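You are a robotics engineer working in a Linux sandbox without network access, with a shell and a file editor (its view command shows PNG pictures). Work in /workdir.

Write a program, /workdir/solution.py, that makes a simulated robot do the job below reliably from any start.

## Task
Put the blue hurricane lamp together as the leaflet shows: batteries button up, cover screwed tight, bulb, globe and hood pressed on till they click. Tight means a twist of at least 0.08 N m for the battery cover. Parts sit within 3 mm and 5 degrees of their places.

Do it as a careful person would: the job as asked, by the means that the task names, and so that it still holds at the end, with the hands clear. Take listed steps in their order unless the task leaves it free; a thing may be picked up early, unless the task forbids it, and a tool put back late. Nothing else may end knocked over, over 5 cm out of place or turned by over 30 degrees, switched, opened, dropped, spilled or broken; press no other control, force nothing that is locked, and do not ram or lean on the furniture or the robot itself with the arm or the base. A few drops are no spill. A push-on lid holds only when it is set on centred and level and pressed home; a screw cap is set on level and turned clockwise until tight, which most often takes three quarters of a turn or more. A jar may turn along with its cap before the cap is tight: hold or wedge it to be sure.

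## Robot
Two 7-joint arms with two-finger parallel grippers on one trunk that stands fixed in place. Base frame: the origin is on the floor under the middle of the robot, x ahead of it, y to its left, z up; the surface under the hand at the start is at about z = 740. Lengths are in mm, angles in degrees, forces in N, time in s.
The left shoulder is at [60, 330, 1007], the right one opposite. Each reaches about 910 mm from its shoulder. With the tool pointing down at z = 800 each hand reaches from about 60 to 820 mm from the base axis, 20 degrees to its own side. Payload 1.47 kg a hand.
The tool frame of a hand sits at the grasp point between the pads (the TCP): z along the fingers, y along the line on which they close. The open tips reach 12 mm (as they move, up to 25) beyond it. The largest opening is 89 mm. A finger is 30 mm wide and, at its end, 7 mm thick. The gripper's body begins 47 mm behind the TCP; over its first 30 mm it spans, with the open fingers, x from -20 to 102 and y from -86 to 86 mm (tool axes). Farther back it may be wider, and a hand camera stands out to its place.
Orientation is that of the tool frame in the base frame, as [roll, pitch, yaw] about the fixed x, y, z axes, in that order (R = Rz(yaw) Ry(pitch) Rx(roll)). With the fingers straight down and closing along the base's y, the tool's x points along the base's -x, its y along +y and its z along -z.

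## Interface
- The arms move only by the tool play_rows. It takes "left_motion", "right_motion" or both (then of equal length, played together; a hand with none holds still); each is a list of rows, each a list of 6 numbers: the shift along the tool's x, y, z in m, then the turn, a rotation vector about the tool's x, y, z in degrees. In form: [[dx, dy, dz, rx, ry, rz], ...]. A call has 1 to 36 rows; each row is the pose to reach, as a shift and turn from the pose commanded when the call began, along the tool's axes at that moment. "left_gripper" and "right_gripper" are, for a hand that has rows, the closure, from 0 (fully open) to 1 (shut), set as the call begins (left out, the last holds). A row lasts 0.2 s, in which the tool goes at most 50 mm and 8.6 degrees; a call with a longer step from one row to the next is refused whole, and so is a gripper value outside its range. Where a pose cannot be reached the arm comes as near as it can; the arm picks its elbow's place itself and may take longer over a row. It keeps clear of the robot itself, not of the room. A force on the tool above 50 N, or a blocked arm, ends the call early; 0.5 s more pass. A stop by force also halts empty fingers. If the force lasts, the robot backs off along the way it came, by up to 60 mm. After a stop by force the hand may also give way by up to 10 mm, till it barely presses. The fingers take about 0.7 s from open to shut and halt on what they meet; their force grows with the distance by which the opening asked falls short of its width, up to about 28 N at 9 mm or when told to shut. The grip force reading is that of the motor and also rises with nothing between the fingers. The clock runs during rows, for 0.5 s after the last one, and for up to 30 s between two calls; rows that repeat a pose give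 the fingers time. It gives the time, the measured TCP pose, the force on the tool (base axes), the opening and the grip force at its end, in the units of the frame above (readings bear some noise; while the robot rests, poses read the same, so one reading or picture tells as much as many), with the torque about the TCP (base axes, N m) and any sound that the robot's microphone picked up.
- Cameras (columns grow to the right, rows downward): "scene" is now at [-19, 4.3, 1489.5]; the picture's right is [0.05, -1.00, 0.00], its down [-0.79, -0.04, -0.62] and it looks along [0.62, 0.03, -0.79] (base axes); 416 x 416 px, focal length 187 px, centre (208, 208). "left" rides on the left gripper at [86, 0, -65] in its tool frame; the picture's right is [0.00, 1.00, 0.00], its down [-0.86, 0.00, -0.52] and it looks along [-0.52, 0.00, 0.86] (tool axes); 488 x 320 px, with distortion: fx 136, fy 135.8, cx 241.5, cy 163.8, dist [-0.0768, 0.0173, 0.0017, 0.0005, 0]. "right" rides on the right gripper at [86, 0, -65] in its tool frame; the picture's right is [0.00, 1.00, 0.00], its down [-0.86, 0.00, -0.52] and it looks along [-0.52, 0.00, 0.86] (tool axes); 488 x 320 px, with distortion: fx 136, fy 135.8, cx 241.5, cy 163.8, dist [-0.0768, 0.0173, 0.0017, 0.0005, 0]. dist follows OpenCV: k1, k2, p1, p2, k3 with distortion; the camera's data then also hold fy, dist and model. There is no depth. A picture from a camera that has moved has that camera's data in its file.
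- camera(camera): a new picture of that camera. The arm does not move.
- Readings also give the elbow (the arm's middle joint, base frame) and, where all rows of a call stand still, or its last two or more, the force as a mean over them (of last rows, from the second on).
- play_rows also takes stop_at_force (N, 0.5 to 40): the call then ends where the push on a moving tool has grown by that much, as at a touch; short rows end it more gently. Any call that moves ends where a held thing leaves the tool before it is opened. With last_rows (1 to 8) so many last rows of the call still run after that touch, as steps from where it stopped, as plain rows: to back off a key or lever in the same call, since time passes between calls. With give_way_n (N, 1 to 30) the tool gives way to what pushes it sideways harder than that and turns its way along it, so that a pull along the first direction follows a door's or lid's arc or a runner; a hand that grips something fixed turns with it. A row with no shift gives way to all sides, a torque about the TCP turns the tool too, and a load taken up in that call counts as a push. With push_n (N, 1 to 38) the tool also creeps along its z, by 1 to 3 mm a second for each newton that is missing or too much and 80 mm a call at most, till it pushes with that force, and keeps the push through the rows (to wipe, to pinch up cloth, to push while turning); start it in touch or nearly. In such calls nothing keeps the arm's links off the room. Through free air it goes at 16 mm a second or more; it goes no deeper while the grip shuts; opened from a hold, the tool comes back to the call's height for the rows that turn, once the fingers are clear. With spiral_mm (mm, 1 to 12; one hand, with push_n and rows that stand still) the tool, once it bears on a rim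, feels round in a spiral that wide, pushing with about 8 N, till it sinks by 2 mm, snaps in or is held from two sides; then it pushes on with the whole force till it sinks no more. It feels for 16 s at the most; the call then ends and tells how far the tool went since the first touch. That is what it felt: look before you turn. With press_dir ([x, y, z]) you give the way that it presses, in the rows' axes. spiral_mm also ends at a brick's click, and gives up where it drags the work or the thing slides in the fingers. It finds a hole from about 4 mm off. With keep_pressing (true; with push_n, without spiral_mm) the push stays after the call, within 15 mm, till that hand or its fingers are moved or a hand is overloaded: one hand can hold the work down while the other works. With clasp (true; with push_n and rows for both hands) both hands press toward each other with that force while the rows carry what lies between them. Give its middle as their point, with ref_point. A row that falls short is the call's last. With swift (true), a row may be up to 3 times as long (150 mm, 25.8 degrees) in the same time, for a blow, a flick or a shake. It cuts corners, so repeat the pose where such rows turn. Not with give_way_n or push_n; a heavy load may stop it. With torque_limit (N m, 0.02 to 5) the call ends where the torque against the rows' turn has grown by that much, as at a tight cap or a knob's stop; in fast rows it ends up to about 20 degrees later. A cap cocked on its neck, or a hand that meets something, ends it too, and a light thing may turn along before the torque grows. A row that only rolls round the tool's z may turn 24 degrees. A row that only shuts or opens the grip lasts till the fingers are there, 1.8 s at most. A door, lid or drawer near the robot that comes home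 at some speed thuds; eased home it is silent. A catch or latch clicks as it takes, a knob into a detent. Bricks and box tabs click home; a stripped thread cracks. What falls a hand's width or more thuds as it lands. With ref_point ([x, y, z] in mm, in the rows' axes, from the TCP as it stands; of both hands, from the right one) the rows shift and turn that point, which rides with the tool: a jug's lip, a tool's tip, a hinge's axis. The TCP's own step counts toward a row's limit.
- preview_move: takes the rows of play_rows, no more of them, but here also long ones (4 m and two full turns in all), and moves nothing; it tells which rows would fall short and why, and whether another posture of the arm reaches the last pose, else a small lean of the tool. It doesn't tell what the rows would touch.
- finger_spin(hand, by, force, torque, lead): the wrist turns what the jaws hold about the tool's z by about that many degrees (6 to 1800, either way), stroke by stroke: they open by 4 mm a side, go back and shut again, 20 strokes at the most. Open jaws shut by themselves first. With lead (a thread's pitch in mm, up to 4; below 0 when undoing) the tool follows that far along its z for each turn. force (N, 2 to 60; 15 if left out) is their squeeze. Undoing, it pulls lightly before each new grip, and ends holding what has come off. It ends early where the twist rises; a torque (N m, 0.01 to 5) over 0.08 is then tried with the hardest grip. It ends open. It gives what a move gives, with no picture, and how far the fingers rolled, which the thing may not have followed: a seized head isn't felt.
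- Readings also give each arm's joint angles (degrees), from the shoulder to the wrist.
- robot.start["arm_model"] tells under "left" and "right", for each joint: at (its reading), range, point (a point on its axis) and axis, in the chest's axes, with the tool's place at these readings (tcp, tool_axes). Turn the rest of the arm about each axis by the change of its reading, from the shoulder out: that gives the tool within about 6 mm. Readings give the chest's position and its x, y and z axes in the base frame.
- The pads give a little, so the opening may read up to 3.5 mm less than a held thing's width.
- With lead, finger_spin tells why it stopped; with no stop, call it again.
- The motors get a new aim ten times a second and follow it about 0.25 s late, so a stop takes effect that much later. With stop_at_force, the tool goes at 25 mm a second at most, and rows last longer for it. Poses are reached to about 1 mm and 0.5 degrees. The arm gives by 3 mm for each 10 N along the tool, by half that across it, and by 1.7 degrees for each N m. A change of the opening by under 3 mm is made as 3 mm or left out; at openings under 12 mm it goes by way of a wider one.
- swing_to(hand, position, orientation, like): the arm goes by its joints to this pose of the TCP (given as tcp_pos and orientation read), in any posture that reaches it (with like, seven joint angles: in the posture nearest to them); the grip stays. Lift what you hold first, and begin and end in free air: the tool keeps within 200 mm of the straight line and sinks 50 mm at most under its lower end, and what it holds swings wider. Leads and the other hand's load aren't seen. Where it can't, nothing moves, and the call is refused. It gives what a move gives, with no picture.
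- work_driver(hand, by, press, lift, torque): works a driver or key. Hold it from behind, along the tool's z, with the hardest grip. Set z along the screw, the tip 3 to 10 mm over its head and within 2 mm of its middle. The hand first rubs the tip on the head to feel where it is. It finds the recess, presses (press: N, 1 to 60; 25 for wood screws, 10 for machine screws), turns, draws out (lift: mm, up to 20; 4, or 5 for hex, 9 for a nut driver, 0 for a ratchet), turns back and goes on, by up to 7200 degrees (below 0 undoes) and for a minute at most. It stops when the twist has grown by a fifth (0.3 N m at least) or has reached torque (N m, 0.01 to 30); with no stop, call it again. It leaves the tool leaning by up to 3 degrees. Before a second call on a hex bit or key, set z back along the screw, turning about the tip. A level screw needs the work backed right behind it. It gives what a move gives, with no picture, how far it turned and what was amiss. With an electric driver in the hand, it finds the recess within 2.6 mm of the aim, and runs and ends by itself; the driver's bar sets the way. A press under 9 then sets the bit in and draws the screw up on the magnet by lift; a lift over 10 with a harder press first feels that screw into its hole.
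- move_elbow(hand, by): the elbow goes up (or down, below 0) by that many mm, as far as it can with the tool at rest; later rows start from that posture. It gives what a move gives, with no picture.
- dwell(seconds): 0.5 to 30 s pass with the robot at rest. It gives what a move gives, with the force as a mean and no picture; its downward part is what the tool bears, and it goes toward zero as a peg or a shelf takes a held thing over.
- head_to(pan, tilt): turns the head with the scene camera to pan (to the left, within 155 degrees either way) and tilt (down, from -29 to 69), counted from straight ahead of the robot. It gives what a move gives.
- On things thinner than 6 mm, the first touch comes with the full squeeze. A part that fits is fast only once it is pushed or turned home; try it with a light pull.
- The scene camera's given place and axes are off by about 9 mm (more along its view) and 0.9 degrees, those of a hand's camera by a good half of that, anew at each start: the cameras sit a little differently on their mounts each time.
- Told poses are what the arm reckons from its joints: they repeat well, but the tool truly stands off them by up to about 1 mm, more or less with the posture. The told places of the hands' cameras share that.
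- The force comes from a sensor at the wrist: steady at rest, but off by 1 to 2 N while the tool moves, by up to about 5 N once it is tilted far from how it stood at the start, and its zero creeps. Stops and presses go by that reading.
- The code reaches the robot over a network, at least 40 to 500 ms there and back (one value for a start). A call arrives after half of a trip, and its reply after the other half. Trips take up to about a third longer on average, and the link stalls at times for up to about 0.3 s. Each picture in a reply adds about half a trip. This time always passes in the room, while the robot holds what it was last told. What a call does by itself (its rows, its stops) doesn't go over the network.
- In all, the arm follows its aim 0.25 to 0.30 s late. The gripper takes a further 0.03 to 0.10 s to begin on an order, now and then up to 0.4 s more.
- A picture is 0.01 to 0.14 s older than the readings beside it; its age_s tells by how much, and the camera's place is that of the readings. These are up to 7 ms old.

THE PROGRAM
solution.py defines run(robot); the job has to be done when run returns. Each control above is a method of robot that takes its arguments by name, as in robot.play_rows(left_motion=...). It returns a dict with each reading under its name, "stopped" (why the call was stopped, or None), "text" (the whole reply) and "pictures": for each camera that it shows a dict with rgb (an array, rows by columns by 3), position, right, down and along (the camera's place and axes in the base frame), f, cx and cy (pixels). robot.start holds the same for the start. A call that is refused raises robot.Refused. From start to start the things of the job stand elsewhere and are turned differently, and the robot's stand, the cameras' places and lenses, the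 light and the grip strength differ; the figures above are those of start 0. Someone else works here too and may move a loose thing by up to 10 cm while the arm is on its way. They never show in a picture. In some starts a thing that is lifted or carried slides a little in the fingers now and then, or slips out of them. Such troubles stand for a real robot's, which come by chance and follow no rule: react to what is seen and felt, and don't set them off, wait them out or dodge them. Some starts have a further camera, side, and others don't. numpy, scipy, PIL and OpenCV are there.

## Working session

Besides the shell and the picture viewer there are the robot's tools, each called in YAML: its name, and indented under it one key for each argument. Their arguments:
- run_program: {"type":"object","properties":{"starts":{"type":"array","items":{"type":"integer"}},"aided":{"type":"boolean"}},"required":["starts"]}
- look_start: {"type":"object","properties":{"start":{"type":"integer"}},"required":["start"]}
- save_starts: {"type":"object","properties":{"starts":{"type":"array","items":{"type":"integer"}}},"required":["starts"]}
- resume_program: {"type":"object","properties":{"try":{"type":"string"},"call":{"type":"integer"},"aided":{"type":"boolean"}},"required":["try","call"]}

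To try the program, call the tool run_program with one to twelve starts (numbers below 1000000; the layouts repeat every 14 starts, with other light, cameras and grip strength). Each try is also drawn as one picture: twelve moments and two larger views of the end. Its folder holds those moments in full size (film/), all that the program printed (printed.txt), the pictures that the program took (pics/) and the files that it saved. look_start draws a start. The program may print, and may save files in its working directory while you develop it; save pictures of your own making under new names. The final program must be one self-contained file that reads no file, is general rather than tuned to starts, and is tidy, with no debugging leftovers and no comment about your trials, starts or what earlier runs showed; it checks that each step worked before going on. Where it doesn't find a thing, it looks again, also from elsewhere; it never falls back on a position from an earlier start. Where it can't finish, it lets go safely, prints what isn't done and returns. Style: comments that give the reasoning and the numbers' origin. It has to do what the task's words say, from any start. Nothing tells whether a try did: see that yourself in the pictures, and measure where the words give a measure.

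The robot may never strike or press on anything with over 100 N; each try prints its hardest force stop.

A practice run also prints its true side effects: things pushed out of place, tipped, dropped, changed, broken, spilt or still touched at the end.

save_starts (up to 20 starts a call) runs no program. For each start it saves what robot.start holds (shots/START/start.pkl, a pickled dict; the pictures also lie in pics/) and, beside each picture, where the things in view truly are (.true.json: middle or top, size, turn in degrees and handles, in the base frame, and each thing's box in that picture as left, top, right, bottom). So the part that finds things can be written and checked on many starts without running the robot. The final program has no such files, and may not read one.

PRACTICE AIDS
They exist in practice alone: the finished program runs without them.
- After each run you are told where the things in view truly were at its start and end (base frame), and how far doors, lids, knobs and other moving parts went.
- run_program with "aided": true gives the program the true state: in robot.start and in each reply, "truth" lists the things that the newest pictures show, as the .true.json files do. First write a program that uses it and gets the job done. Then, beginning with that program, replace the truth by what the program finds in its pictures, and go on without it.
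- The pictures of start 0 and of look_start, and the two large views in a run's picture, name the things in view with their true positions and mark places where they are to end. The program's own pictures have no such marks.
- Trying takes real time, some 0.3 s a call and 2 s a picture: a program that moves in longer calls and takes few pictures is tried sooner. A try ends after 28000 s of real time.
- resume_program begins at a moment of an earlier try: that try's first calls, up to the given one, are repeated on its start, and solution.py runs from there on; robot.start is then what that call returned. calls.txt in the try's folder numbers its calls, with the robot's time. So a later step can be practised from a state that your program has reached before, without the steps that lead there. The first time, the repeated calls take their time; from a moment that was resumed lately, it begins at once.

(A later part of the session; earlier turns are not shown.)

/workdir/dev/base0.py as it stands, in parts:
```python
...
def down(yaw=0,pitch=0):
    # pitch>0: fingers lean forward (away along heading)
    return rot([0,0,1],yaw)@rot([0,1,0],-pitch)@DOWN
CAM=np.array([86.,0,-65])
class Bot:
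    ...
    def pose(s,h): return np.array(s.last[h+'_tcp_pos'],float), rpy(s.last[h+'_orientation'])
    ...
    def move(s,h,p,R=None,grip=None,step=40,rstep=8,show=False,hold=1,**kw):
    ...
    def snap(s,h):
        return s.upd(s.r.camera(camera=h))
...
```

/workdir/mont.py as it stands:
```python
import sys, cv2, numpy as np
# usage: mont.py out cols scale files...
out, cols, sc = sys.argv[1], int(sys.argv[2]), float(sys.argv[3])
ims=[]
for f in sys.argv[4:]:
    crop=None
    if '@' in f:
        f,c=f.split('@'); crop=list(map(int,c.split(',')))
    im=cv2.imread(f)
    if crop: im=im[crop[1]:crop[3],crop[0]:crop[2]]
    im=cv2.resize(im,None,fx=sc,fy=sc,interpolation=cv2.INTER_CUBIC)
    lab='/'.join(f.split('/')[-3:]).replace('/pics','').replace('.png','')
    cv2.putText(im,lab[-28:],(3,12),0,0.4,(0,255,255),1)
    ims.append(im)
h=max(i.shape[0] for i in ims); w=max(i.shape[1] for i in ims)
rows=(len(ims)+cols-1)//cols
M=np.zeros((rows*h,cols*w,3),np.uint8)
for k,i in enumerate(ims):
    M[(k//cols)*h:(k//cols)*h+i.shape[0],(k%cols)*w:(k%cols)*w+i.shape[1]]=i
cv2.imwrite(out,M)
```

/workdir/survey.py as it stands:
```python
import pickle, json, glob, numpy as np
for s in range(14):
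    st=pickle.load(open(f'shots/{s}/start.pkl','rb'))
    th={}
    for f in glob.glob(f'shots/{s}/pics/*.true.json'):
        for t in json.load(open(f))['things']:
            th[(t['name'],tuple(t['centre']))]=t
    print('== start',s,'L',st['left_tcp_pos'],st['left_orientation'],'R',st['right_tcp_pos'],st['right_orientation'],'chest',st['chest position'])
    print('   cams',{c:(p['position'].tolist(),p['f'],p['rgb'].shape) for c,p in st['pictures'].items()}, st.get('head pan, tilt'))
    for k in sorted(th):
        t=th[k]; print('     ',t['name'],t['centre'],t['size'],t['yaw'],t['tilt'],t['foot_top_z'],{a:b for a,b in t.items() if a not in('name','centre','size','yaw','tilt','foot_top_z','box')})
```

View /workdir/view/a.png

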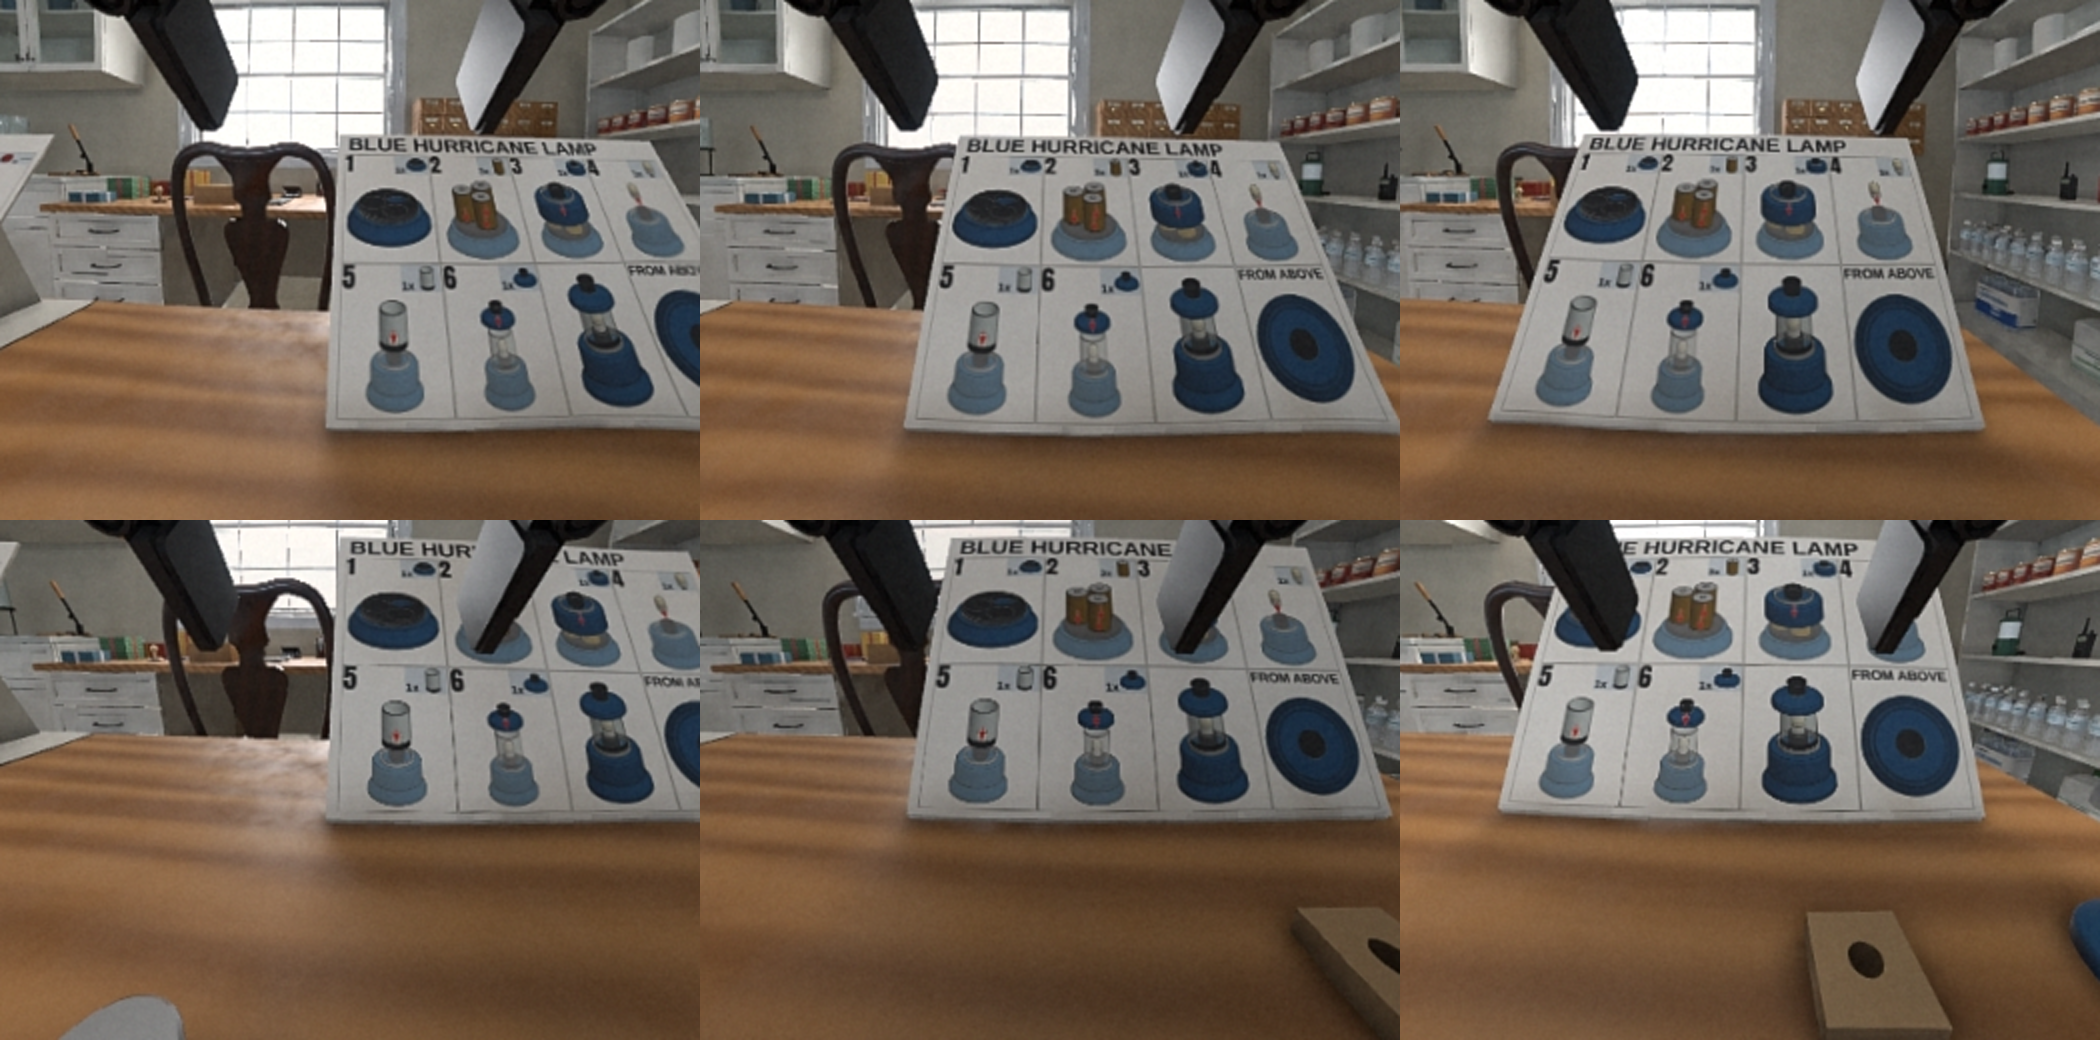

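View /workdir/view/b.png

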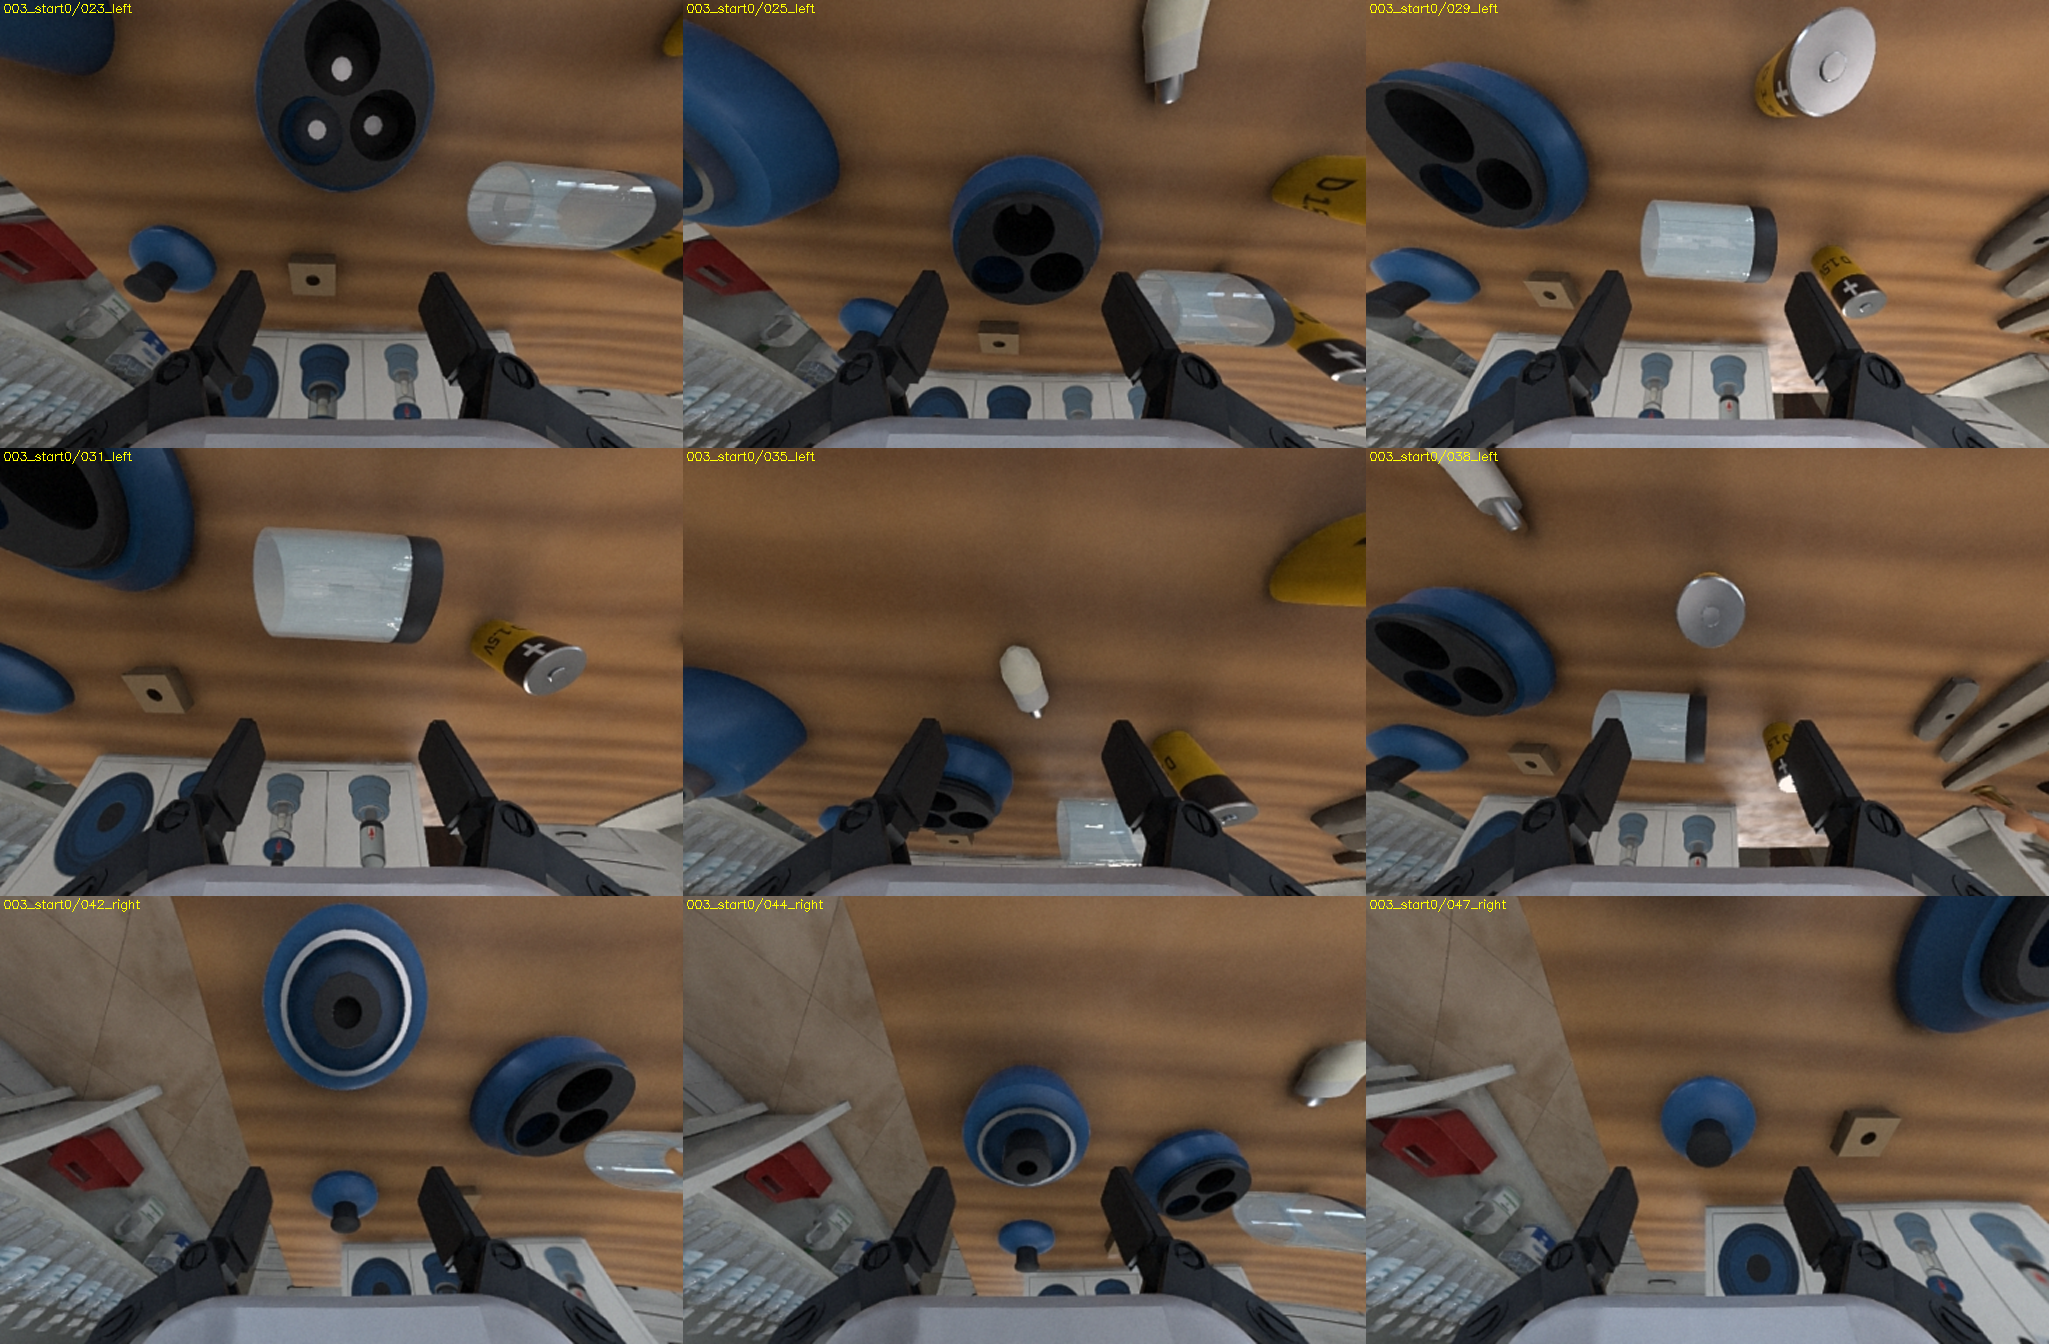

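View /workdir/runs/003_start0/film.png

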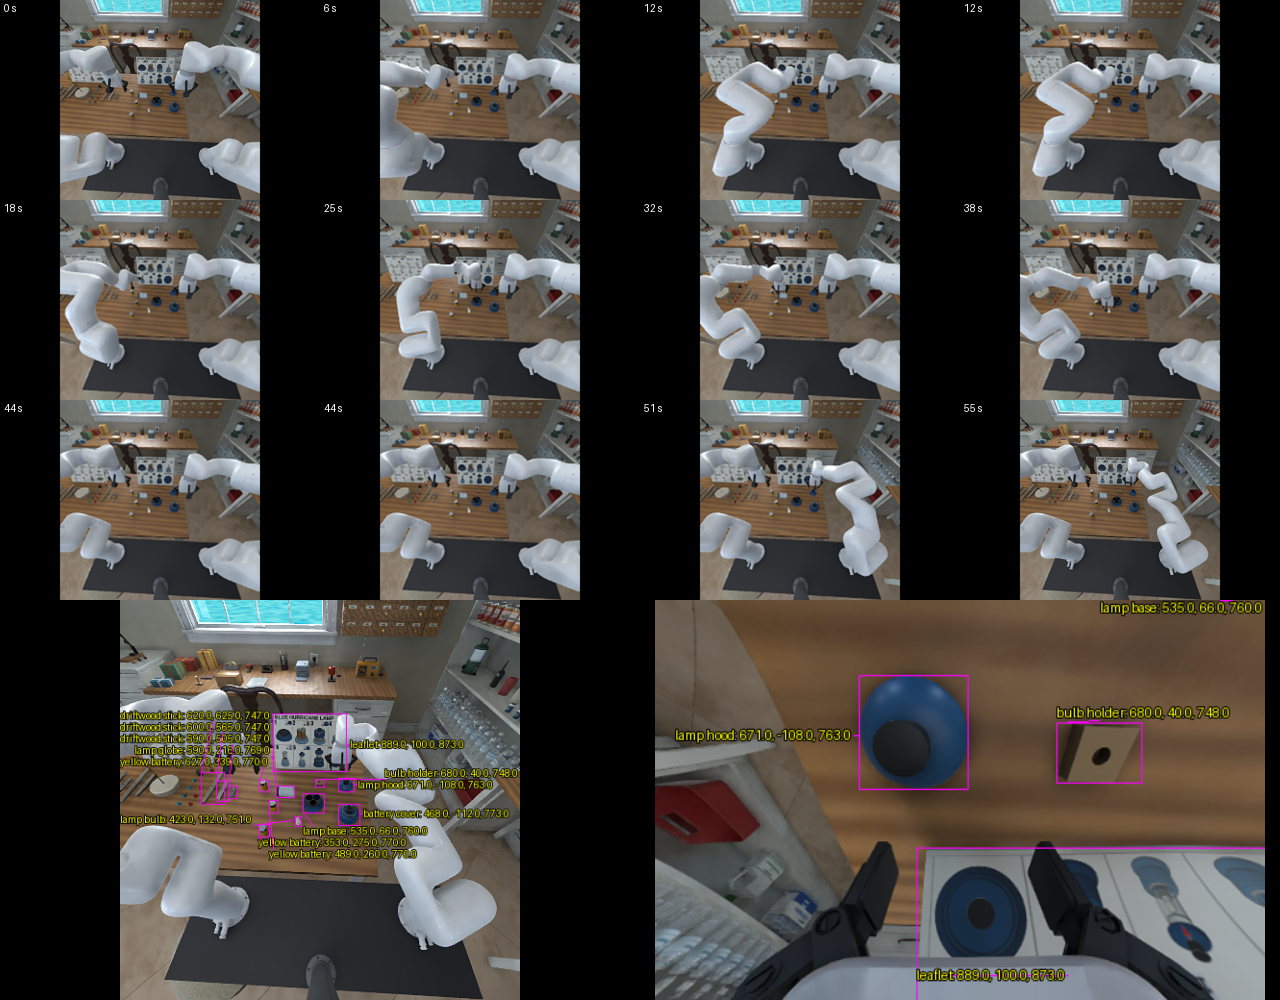

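```bash
cd /workdir
cat > dev/explore2.py <<'E'
def campose(c,yaw,pitch):
    R=down(yaw,pitch); return np.array(c,float)-R@CAM,R
def run(robot):
    b=Bot(robot)
    def look(h,c,yaw,pitch,via=None):
        p,R=campose(c,yaw,pitch)
        if via:
            q=b.pose(h)[0].copy(); q[2]=via; b.move(h,q); q=p.copy(); q[2]=via; b.move(h,q,R)
        b.move(h,p,R); b.move(h,p,R); b.snap(h)
    b.move('left',[450,400,1000],down(0))
    # cover, right hand
    look('right',[468,-112,900],0,0,950)
    look('right',[468,-112,900],-90,0,950)
    look('right',[468,-112,900],-180,0,950)
    look('right',[468,-112,980],-90,0,950)
    look('right',[400,-112,870],0,20,950)
    look('right',[375,-112,830],0,45)
    look('right',[360,-112,795],0,59)
    look('right',[340,-112,780],0,59)
    # hood
    look('right',[671,-108,880],0,0,950)
    look('right',[600,-108,850],0,25)
    look('right',[590,-108,800],0,50)
    look('right',[580,-108,778],0,59)
    look('right',[671,-108,900],-90,0,950)
    # base
    look('right',[535,66,880],0,0,950)
    look('right',[535,66,880],-90,0,950)
    look('right',[535,66,980],-90,0,950)
    b.move('right',[400,-250,1000],down(0))
    look('left',[535,66,880],0,0,950)
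    look('left',[535,66,880],90,0,950)
    look('left',[535,66,880],180,0,950)
    look('left',[535,66,980],90,0,950)
    look('left',[460,66,850],0,25,950)
    look('left',[440,66,800],0,50)
    look('left',[430,60,780],0,59)
    # bulb
    look('left',[423,132,840],0,0,950)
    look('left',[385,132,820],0,15)
    look('left',[423,132,840],60,0,950)
    look('left',[400,110,810],45,30,950)
    # battery
    look('left',[400,260,785],0,59,950)
    look('left',[430,260,850],0,25,950)
    # globe
    look('left',[590,216,890],0,0,950)
    look('left',[590,216,890],90,0,950)
    look('left',[520,216,850],0,25,950)
    look('left',[680,40,850],0,0,950)
E
cat dev/base0.py dev/explore2.py > solution.py
```

```text
(no output)
```

run_program:
  starts: [0]

```text
start 0: the program ran to its end; ended at 228 s after 149 calls; force stops 3, the hardest at 56 N; side effects: none; picture: runs/004_start0/film.png
truly, at the start (base frame, mm): lamp base middle [535.0, 66.0, 760.0], turned -145.0 degrees; yellow battery middle [353.0, 275.0, 770.0], turned -63.0 degrees; yellow battery middle [627.0, 339.0, 770.0], turned -43.0 degrees; yellow battery middle [489.0, 260.0, 770.0], turned 31.0 degrees; battery cover middle [468.0, -112.0, 773.0], turned -151.0 degrees; lamp bulb middle [423.0, 132.0, 751.0], turned -55.0 degrees; lamp globe middle [590.0, 216.0, 769.0], turned 7.0 degrees; lamp hood middle [671.0, -108.0, 763.0], turned 119.0 degrees; driftwood stick middle [590.0, 505.0, 747.0], turned 1.0 degrees; driftwood stick middle [600.0, 565.0, 747.0], turned -2.0 degrees
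truly, at the end (base frame, mm): lamp base middle [535.0, 66.0, 760.0], turned -145.0 degrees; yellow battery middle [353.0, 275.0, 770.0], turned -63.0 degrees; yellow battery middle [627.0, 339.0, 770.0], turned -43.0 degrees; yellow battery middle [489.0, 260.0, 770.0], turned 31.0 degrees; battery cover middle [535.0, -120.0, 773.0], turned -150.0 degrees; lamp bulb middle [423.0, 132.0, 751.0], turned -55.0 degrees; lamp globe middle [590.0, 216.0, 769.0], turned 7.0 degrees; lamp hood middle [671.0, -108.0, 763.0], turned 119.0 degrees; leaflet middle [889.0, 100.0, 873.0], turned -90.0 degrees; bulb holder middle [680.0, 40.0, 748.0], turned -90.0 degrees
.7] stop None
move left -> [535.3 259.4 950. ] got [535.4 260.1 950.1] ang err 0.2 F [-0.1, 0.8, 0.5] w 88.8 j [84.5, -33.3, -70.3, 136.3, -57.7, 43.4, -129.6] stop None
move left -> [676. 216. 950.] got [676.6 216.3 950.1] ang err 0.5 F [-0.4, 0.9, 0.3] w 88.8 j [152.3, -48.9, -116.0, 72.8, -42.9, 83.0, -148.2] stop None
move left -> [676. 216. 825.] got [675.5 215.1 824.8] ang err 0.2 F [-0.4, 0.6, 0.2] w 88.8 j [151.0, -56.3, -120.9, 83.1, -49.8, 68.9, -143.2] stop None
move left -> [676. 216. 825.] got [676.4 216.1 825.2] ang err 0.4 F [-0.4, 0.7, 0.2] w 88.8 j [151.4, -56.3, -121.1, 82.7, -50.0, 69.3, -143.2] stop None
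move left -> [676.4 216.1 950. ] got [676.6 217.  950.5] ang err 0.2 F [-0.4, 1.0, 0.2] w 88.8 j [152.3, -49.1, -115.7, 72.7, -43.5, 83.3, -147.4] stop None
move left -> [590. 302. 950.] got [590.  302.2 949.3] ang err 0.1 F [-0.4, 0.6, 0.3] w 88.8 j [129.4, -23.4, -118.0, 103.5, -22.5, 66.8, -71.3] stop None
move left -> [590. 302. 825.] got [589.8 301.4 825.1] ang err 0.3 F [-0.5, 0.9, 0.3] w 88.8 j [136.6, -33.0, -128.4, 111.7, -32.9, 51.1, -64.9] stop None
move left -> [590. 302. 825.] got [589.9 302.2 825.5] ang err 0.2 F [-0.4, 0.7, 0.5] w 88.8 j [136.9, -32.9, -128.6, 111.6, -33.2, 51.3, -64.6] stop None
move left -> [589.9 302.2 950. ] got [590.5 301.4 949.6] ang err 0.1 F [-0.5, 0.7, 0.3] w 88.8 j [130.4, -22.6, -119.3, 103.7, -21.7, 66.3, -71.9] stop None
move left -> [625.4 216.  950. ] got [625.2 216.6 950. ] ang err 0.4 F [-0.3, 0.8, 0.5] w 88.8 j [122.8, -24.9, -104.2, 117.3, -49.1, 40.2, -133.8] stop None
move left -> [625.4 216.  827.4] got [626.1 216.  827.1] ang err 0.3 F [-0.4, 0.9, 0.7] w 88.8 j [139.0, -34.9, -125.4, 119.2, -71.2, 30.0, -116.6] stop None
move left -> [625.4 216.  827.4] got [624.8 215.7 828.1] ang err 0.3 F [-0.5, 0.6, 0.5] w 88.8 j [138.8, -34.7, -125.2, 119.5, -71.1, 29.9, -116.6] stop None
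move left -> [624.8 215.7 950. ] got [624.7 215.  950.2] ang err 0.0 F [-0.4, 0.8, 0.5] w 88.8 j [122.8, -24.2, -104.5, 117.6, -48.0, 39.2, -134.2] stop None
move left -> [766.  40. 950.] got [726.1  88.6 948.8] ang err 7.0 F [-0.6, 0.7, 0.3] w 88.8 j [175.2, -67.5, -101.3, 46.1, -70.8, 92.5, -139.9] stop None
move left -> [766.  40. 785.] got [727.7  86.  939.3] ang err 7.0 F [-0.4, 0.7, 0.2] w 88.8 j [175.0, -72.7, -91.0, 45.8, -81.5, 96.1, -138.9] stop None
move left -> [766.  40. 785.] got [729.3  85.  933.1] ang err 6.5 F [-0.4, 0.7, 0.4] w 88.8 j [175.8, -73.3, -91.4, 44.6, -81.5, 96.0, -139.4] stop None
```

```bash
cd /workdir; grep -n -v "stop None" runs/004_start0/printed.txt | cut -c1-330; echo; sed -n 14,40p runs/004_start0/printed.txt | cut -c1-200; ls runs/004_start0/pics/*.png | tail -n +4 | xargs -n1 basename | tr '\n' ' '; python3 mont.py view/a.png 5 0.8 $(ls runs/004_start0/pics/*.png | tail -n +4)
```

```text
36:move right -> [ 680.  -108.   818.2] got [ 691.9 -104.1  840.5] ang err 7.5 F [0.0, 1.3, 0.6] w 88.8 j [61.4, 45.4, -43.1, 117.3, 2.2, -17.9, -142.5] stop stopped in row 3 (right hand): the force on the tool passed its limit at 56 N (the readings are from after the stop); the commanded pose is now the measured one
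37:move right -> [ 680.  -108.   818.2] got [ 688.2 -108.8  833.6] ang err 2.7 F [-0.5, 1.4, 1.5] w 88.8 j [65.2, 50.8, -46.3, 119.0, 6.8, -24.6, -140.7] stop stopped in row 2 (right hand): the force on the tool passed its limit at 50 N (the readings are from after the stop); the commanded pose is now the measured one
83:move left -> [484.9 132.  779.5] got [499.  128.5 788.3] ang err 2.4 F [-4.2, -0.1, 5.1] w 89.7 j [136.9, -39.1, -111.3, 131.3, -72.1, 40.6, -102.0] stop stopped in row 3 (left hand): the force on the tool passed its limit at 50 N (the readings are from after the stop); the commanded pose is now the measured one

move right -> [ 381.4 -111.8  950. ] got [ 381.9 -111.4  950.1] ang err 0.1 F [-0.2, 0.4, 0.5] w 88.8 j [41.5, -14.5, -7.0, 134.9, -1.9, 59.4, 36.0] stop None
move right -> [ 468. -198.  950.] got [ 468.4 -198.3  949.5] ang err 0.1 F [-0.2, 0.1, 0.1] w 88.8 j [41.6, -7.1, -23.0, 127.1, -3.2, 59.5, -69.5] stop None
move right -> [ 468. -198.  915.] got [ 467.3 -198.2  915.5] ang err 0.1 F [-0.3, 0.1, 0.0] w 88.8 j [41.3, -4.6, -23.1, 130.6, -2.3, 53.7, -70.2] stop None
move right -> [ 468. -198.  915.] got [ 468.7 -198.1  914.6] ang err 0.1 F [0.0, -0.1, -0.1] w 88.8 j [41.3, -4.3, -23.1, 130.4, -2.1, 53.6, -70.4] stop None
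move right -> [ 468.7 -198.1  950. ] got [ 467.7 -198.4  950.1] ang err 0.1 F [-0.2, 0.3, 0.1] w 88.8 j [41.0, -7.2, -22.4, 127.2, -3.2, 59.6, -69.4] stop None
move right -> [ 503. -112.  950.] got [ 503.4 -110.3  950.3] ang err 0.3 F [-0.4, 0.3, 0.3] w 88.8 j [47.3, -5.1, -17.9, 131.2, -18.6, 37.5, -137.8] stop None
move right -> [ 503.  -112.   838.3] got [ 503.3 -112.9  837.7] ang err 0.2 F [-0.1, 0.3, -0.3] w 88.8 j [50.4, 8.5, -23.3, 137.8, -19.8, 17.7, -134.3] stop None
move right -> [ 503.  -112.   838.3] got [ 503.3 -111.8  839.3] ang err 0.4 F [-0.2, 0.3, -0.3] w 88.8 j [50.7, 8.3, -23.4, 137.6, -20.1, 18.1, -133.4] stop None
move right -> [ 481.8 -112.   844.8] got [ 481.4 -112.5  844.3] ang err 0.4 F [0.1, 0.3, -0.2] w 88.8 j [68.6, 4.6, -39.5, 142.3, -109.6, 18.7, -45.8] stop None
move right -> [ 481.8 -112.   844.8] got [ 482.  -111.4  845.2] ang err 0.2 F [-0.3, 0.5, 0.2] w 88.8 j [68.7, 4.7, -39.4, 142.1, -108.0, 19.1, -47.4] stop None
move right -> [ 460.  -112.   835.2] got [ 459.4 -111.7  835.1] ang err 0.4 F [0.3, 0.0, -0.3] w 88.8 j [73.5, 4.8, -33.6, 150.1, -124.0, 39.6, -22.7] stop None
move right -> [ 460.  -112.   835.2] got [ 460.9 -112.6  835.1] ang err 0.5 F [0.0, 0.1, -0.1] w 88.8 j [73.3, 4.8, -33.8, 149.8, -123.4, 39.0, -24.0] stop None
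move right -> [ 440.  -112.   820.2] got [ 439.8 -111.9  820.2] ang err 0.4 F [-0.4, 0.5, -0.2] w 88.8 j [74.7, 5.8, -31.6, 152.5, -123.6, 42.2, -20.0] stop None
move right -> [ 440.  -112.   820.2] got [ 439.9 -112.2  820.2] ang err 0.5 F [-0.3, 0.0, -0.1] w 88.8 j [74.6, 5.7, -31.7, 152.6, -124.2, 42.0, -19.2] stop None
move right -> [ 439.9 -112.2  950. ] got [ 440.4 -111.9  949.3] ang err 0.1 F [0.0, 0.2, 0.1] w 88.8 j [73.0, -24.1, -31.2, 155.7, -103.8, 45.1, -57.3] stop None
move right -> [ 757. -108.  950.] got [ 736.8 -108.7  949.5] ang err 3.5 F [-0.2, 0.3, 0.3] w 88.8 j [23.3, 62.4, -20.7, 25.9, 17.4, 89.7, -165.6] stop None
move right -> [ 757. -108.  815.] got [ 747.6 -109.4  871. ] ang err 1.7 F [-0.1, 0.6, -0.2] w 88.8 j [21.3, 71.3, -18.0, 21.7, 16.6, 86.4, -165.2] stop None
move right -> [ 757. -108.  815.] got [ 748.6 -109.8  851. ] ang err 1.1 F [-0.2, 0.1, -0.5] w 88.8 j [21.0, 73.2, -17.4, 21.3, 16.3, 85.4, -165.1] stop None
move right -> [ 705.4 -108.   827.4] got [ 704.8 -107.3  828.3] ang err 0.5 F [0.1, 0.2, 0.2] w 88.8 j [38.6, 38.8, -20.6, 98.1, 7.9, 22.0, -161.7] stop None
move right -> [ 705.4 -108.   827.4] got [ 706.6 -108.   827.9] ang err 0.1 F [0.0, 0.4, 0.2] w 88.8 j [38.8, 39.2, -21.1, 97.7, 7.5, 22.3, -161.4] stop None
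move right -> [ 695.1 -108.   824.1] got [ 695.7 -107.2  832.1] ang err 1.6 F [1.3, -0.2, 10.3] w 88.8 j [58.0, 44.4, -39.9, 115.3, 1.4, -14.0, -144.4] stop None
move right -> [ 695.1 -108.   824.1] got [ 695.6 -107.7  832.4] ang err 1.4 F [-0.4, -0.2, 20.4] w 88.8 j [57.9, 44.4, -39.9, 115.4, 1.1, -14.4, -143.8] stop None
move right -> [ 680.  -108.   818.2] got [ 691.9 -104.1  840.5] ang err 7.5 F [0.0, 1.3, 0.6] w 88.8 j [61.4, 45.4, -43.1, 117.3, 2.2, -17.9, -142.5] stop stopped in row 3 (right hand): the force on t
move right -> [ 680.  -108.   818.2] got [ 688.2 -108.8  833.6] ang err 2.7 F [-0.5, 1.4, 1.5] w 88.8 j [65.2, 50.8, -46.3, 119.0, 6.8, -24.6, -140.7] stop stopped in row 2 (right hand): the force on 
move right -> [ 688.2 -108.8  950. ] got [ 687.5 -109.9  950. ] ang err 0.3 F [0.0, 0.3, 0.1] w 88.8 j [74.1, 35.5, -57.2, 121.2, 1.9, -13.0, -145.3] stop None
move right -> [ 671. -194.  950.] got [ 670.8 -193.   950.1] ang err 0.4 F [-0.1, 0.1, 0.5] w 88.8 j [47.2, 43.8, -54.8, 73.9, 35.0, 79.4, -96.1] stop None
move right -> [ 671. -194.  835.] got [ 671.4 -193.6  834.4] ang err 0.4 F [-0.2, 0.6, 0.0] w 88.8 j [48.3, 51.0, -51.8, 83.2, 42.0, 66.2, -99.8] stop None
007_right.png 014_right.png 020_right.png 026_right.png 032_right.png 036_right.png 039_right.png 043_right.png 049_right.png 053_right.png 056_right.png 060_right.png 066_right.png 072_right.png 079_right.png 085_right.png 093_left.png 099_left.png 105_left.png 111_left.png 117_left.png 120_left.png 124_left.png 130_left.png 133_left.png 139_left.png 145_left.png 150_left.png 156_left.png 162_left.png 167_left.png 173_left.png 179_left.png 
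```

View /workdir/view/a.png

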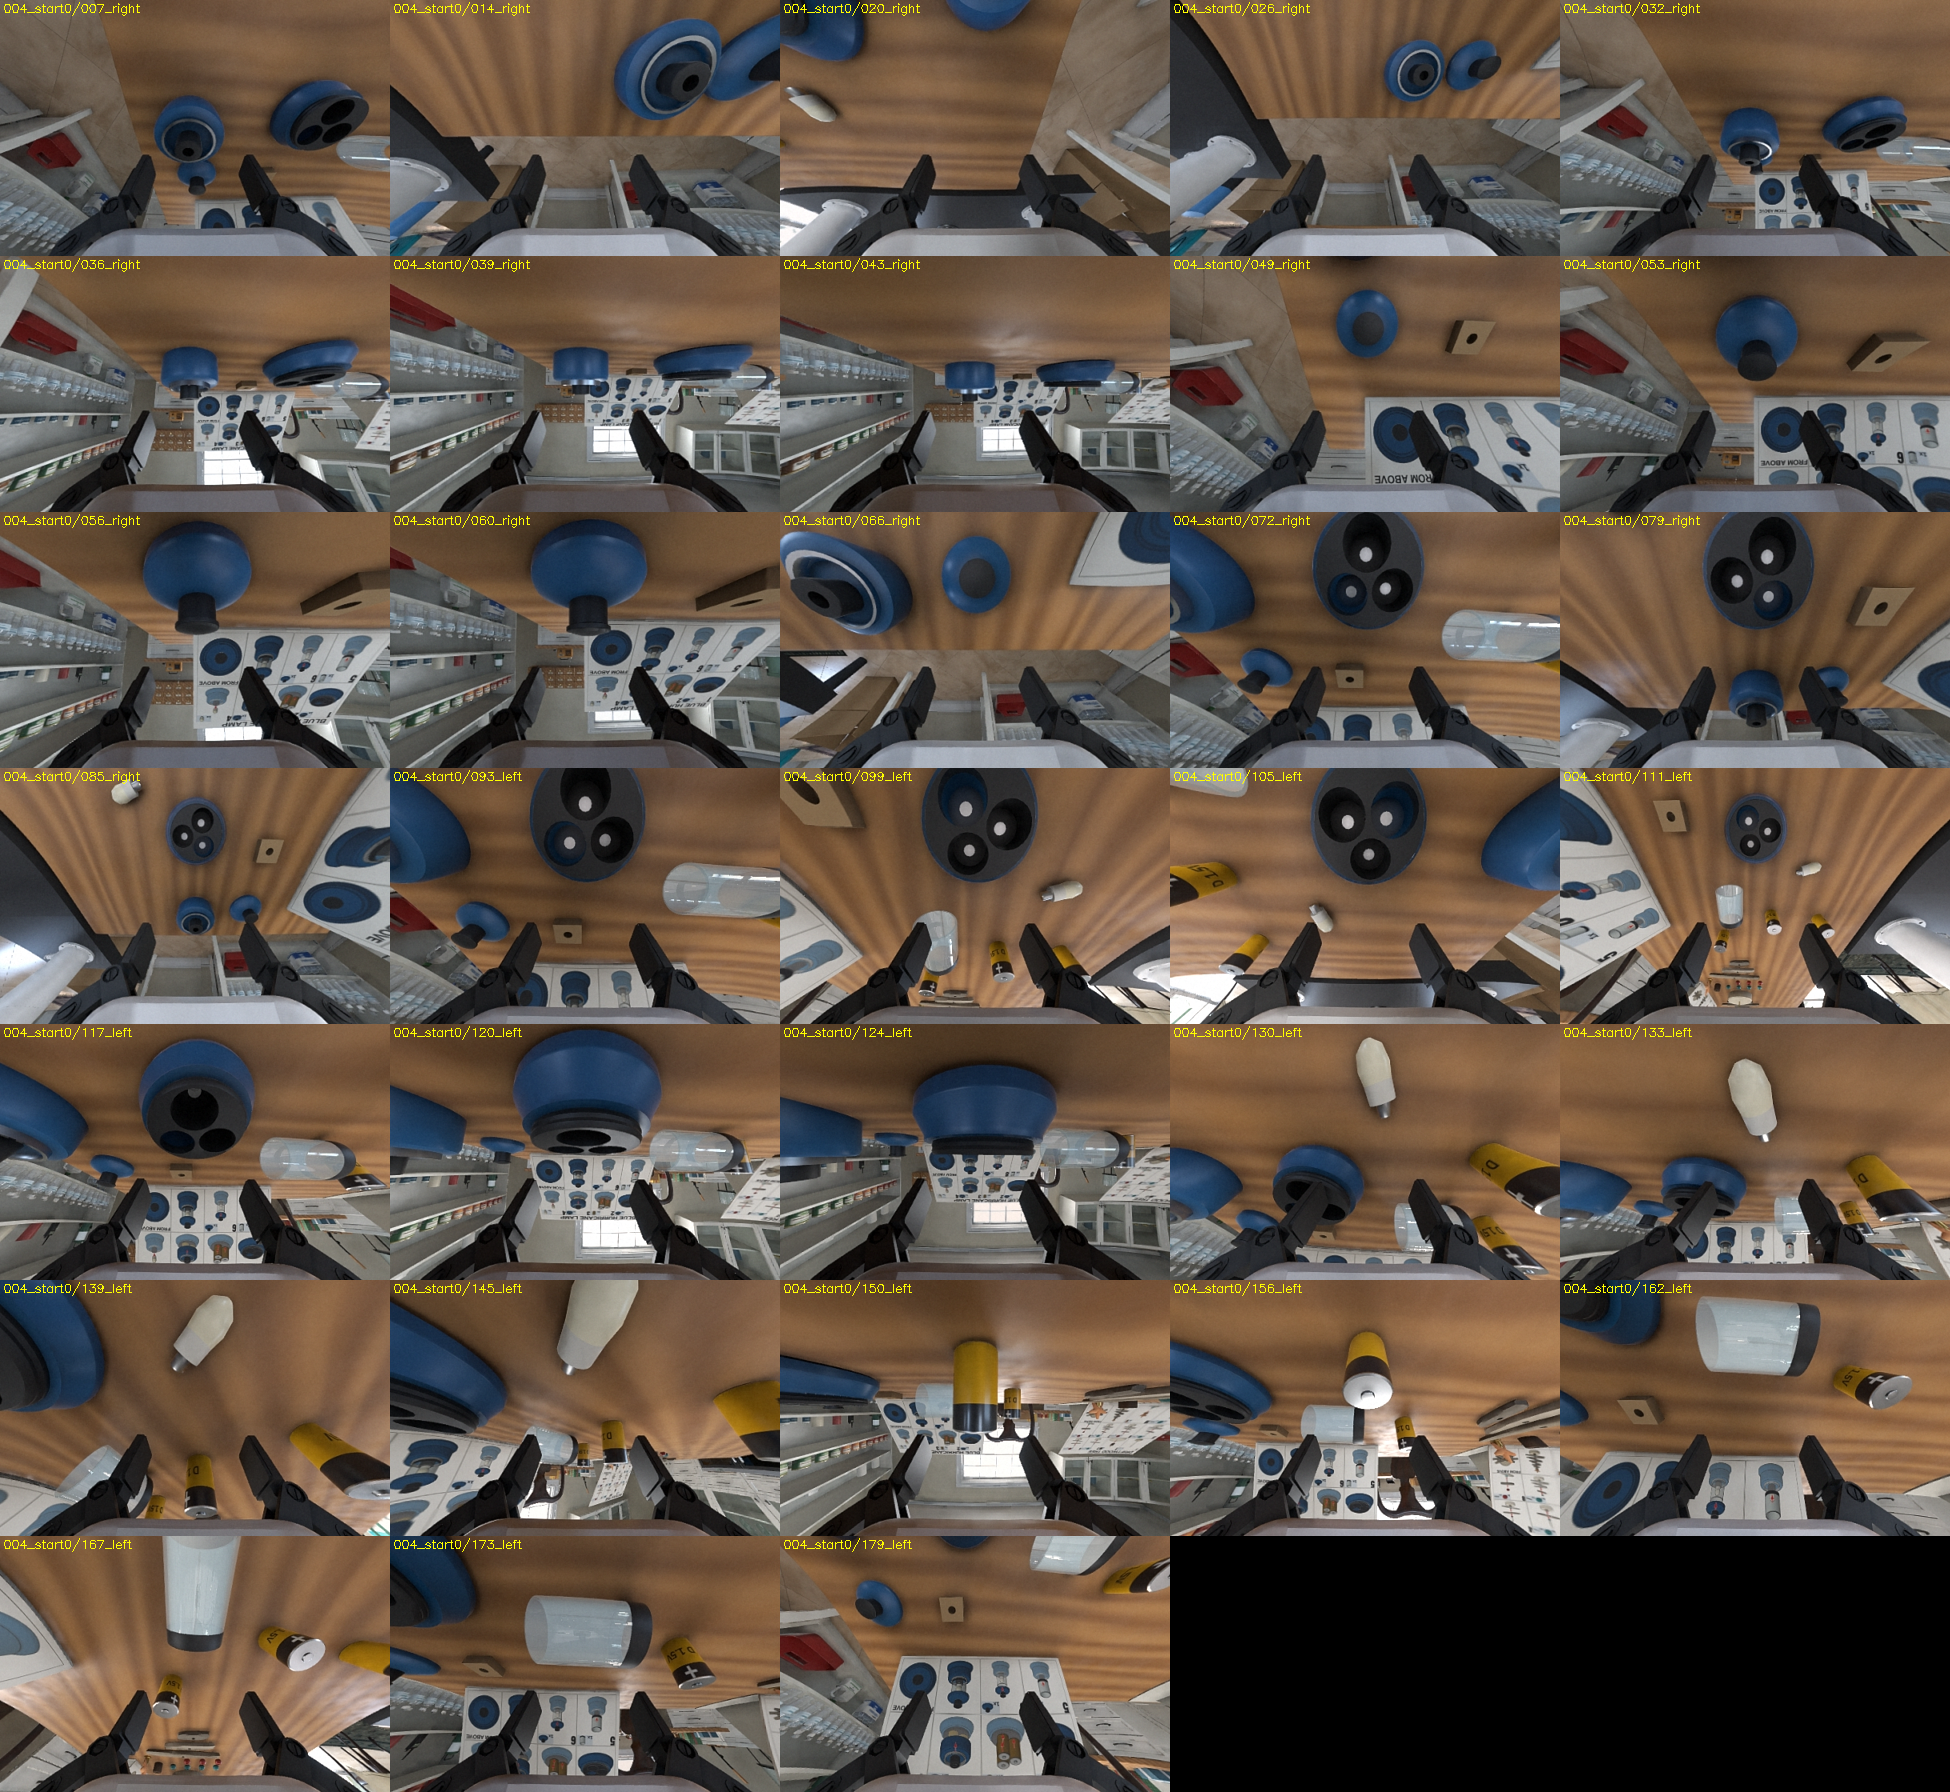

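```bash
cd /workdir; cat > dev/io.py <<'E'
E
rm dev/io.py; cat > dev/pio.py <<'E'
import json, cv2, numpy as np
def load(path):
    d=json.load(open(path.replace('.png','.json')))
    d['rgb']=cv2.imread(path)[:,:,::-1].copy()
    for k in ('position','right','down','along'): d[k]=np.array(d[k],float)
    return d
E
cat > dev/rect.py <<'E'
# rectify a picture onto the vertical plane through an object's axis, facing the camera
import sys; sys.path.insert(0,'dev')
from pio import *
def proj(d,P):
    R=np.array([d['right'],d['down'],d['along']]); c=(P-d['position'])@R.T
    x,y=c[...,0]/c[...,2],c[...,1]/c[...,2]; k1,k2,p1,p2,k3=d['dist']; r2=x*x+y*y
    g=1+k1*r2+k2*r2*r2
    return np.stack([d['f']*(x*g+2*p1*x*y+p2*(r2+2*x*x))+d['cx'],d['fy']*(y*g+p1*(r2+2*y*y)+2*p2*x*y)+d['cy']],-1)
def rect(path,o,ex,ez,W=(-65,65),H=(-15,75),s=5):
    d=load(path); a,b=np.meshgrid(np.arange(W[0],W[1],1/s),np.arange(H[1],H[0],-1/s))
    P=np.array(o,float)+a[...,None]*np.array(ex)+b[...,None]*np.array(ez); uv=proj(d,P).astype(np.float32)
    im=cv2.remap(d['rgb'],uv[...,0],uv[...,1],cv2.INTER_CUBIC)
    im=(255*(im/255.)**0.65).astype(np.uint8)[:,:,::-1].copy()
    for v in range(-60,100,10):
        x=int((v-W[0])*s); y=int((H[1]-v)*s)
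        cv2.line(im,(x,0),(x,8),(0,255,255),1); cv2.putText(im,str(v),(x-8,20),0,0.33,(0,255,255))
        cv2.line(im,(0,y),(8,y),(0,255,255),1); cv2.putText(im,str(v),(10,y+3),0,0.33,(0,255,255))
    return im
if __name__=='__main__':
    P='runs/004_start0/pics/'
    ey=[0,-1,0]; ez=[0,0,1]
    A=[rect(P+'039_right.png',[535,-120,740],ey,ez),rect(P+'060_right.png',[671,-108,740],ey,ez),rect(P+'124_left.png',[535,66,740],ey,ez)]
    B=[rect(P+'120_left.png',[535,66,740],ey,ez),rect(P+'150_left.png',[489,260,740],ey,ez),rect(P+'139_left.png',[423,132,751],[np.cos(np.radians(35)),np.sin(np.radians(35)),0],[-np.sin(np.radians(35)),np.cos(np.radians(35)),0],W=(-32.5,32.5),H=(-22.5,22.5),s=10)]
    cv2.imwrite('view/a.png',np.vstack([np.hstack(A),np.hstack(B)]))
E
python3 dev/rect.py
```

```text
(no output)
```

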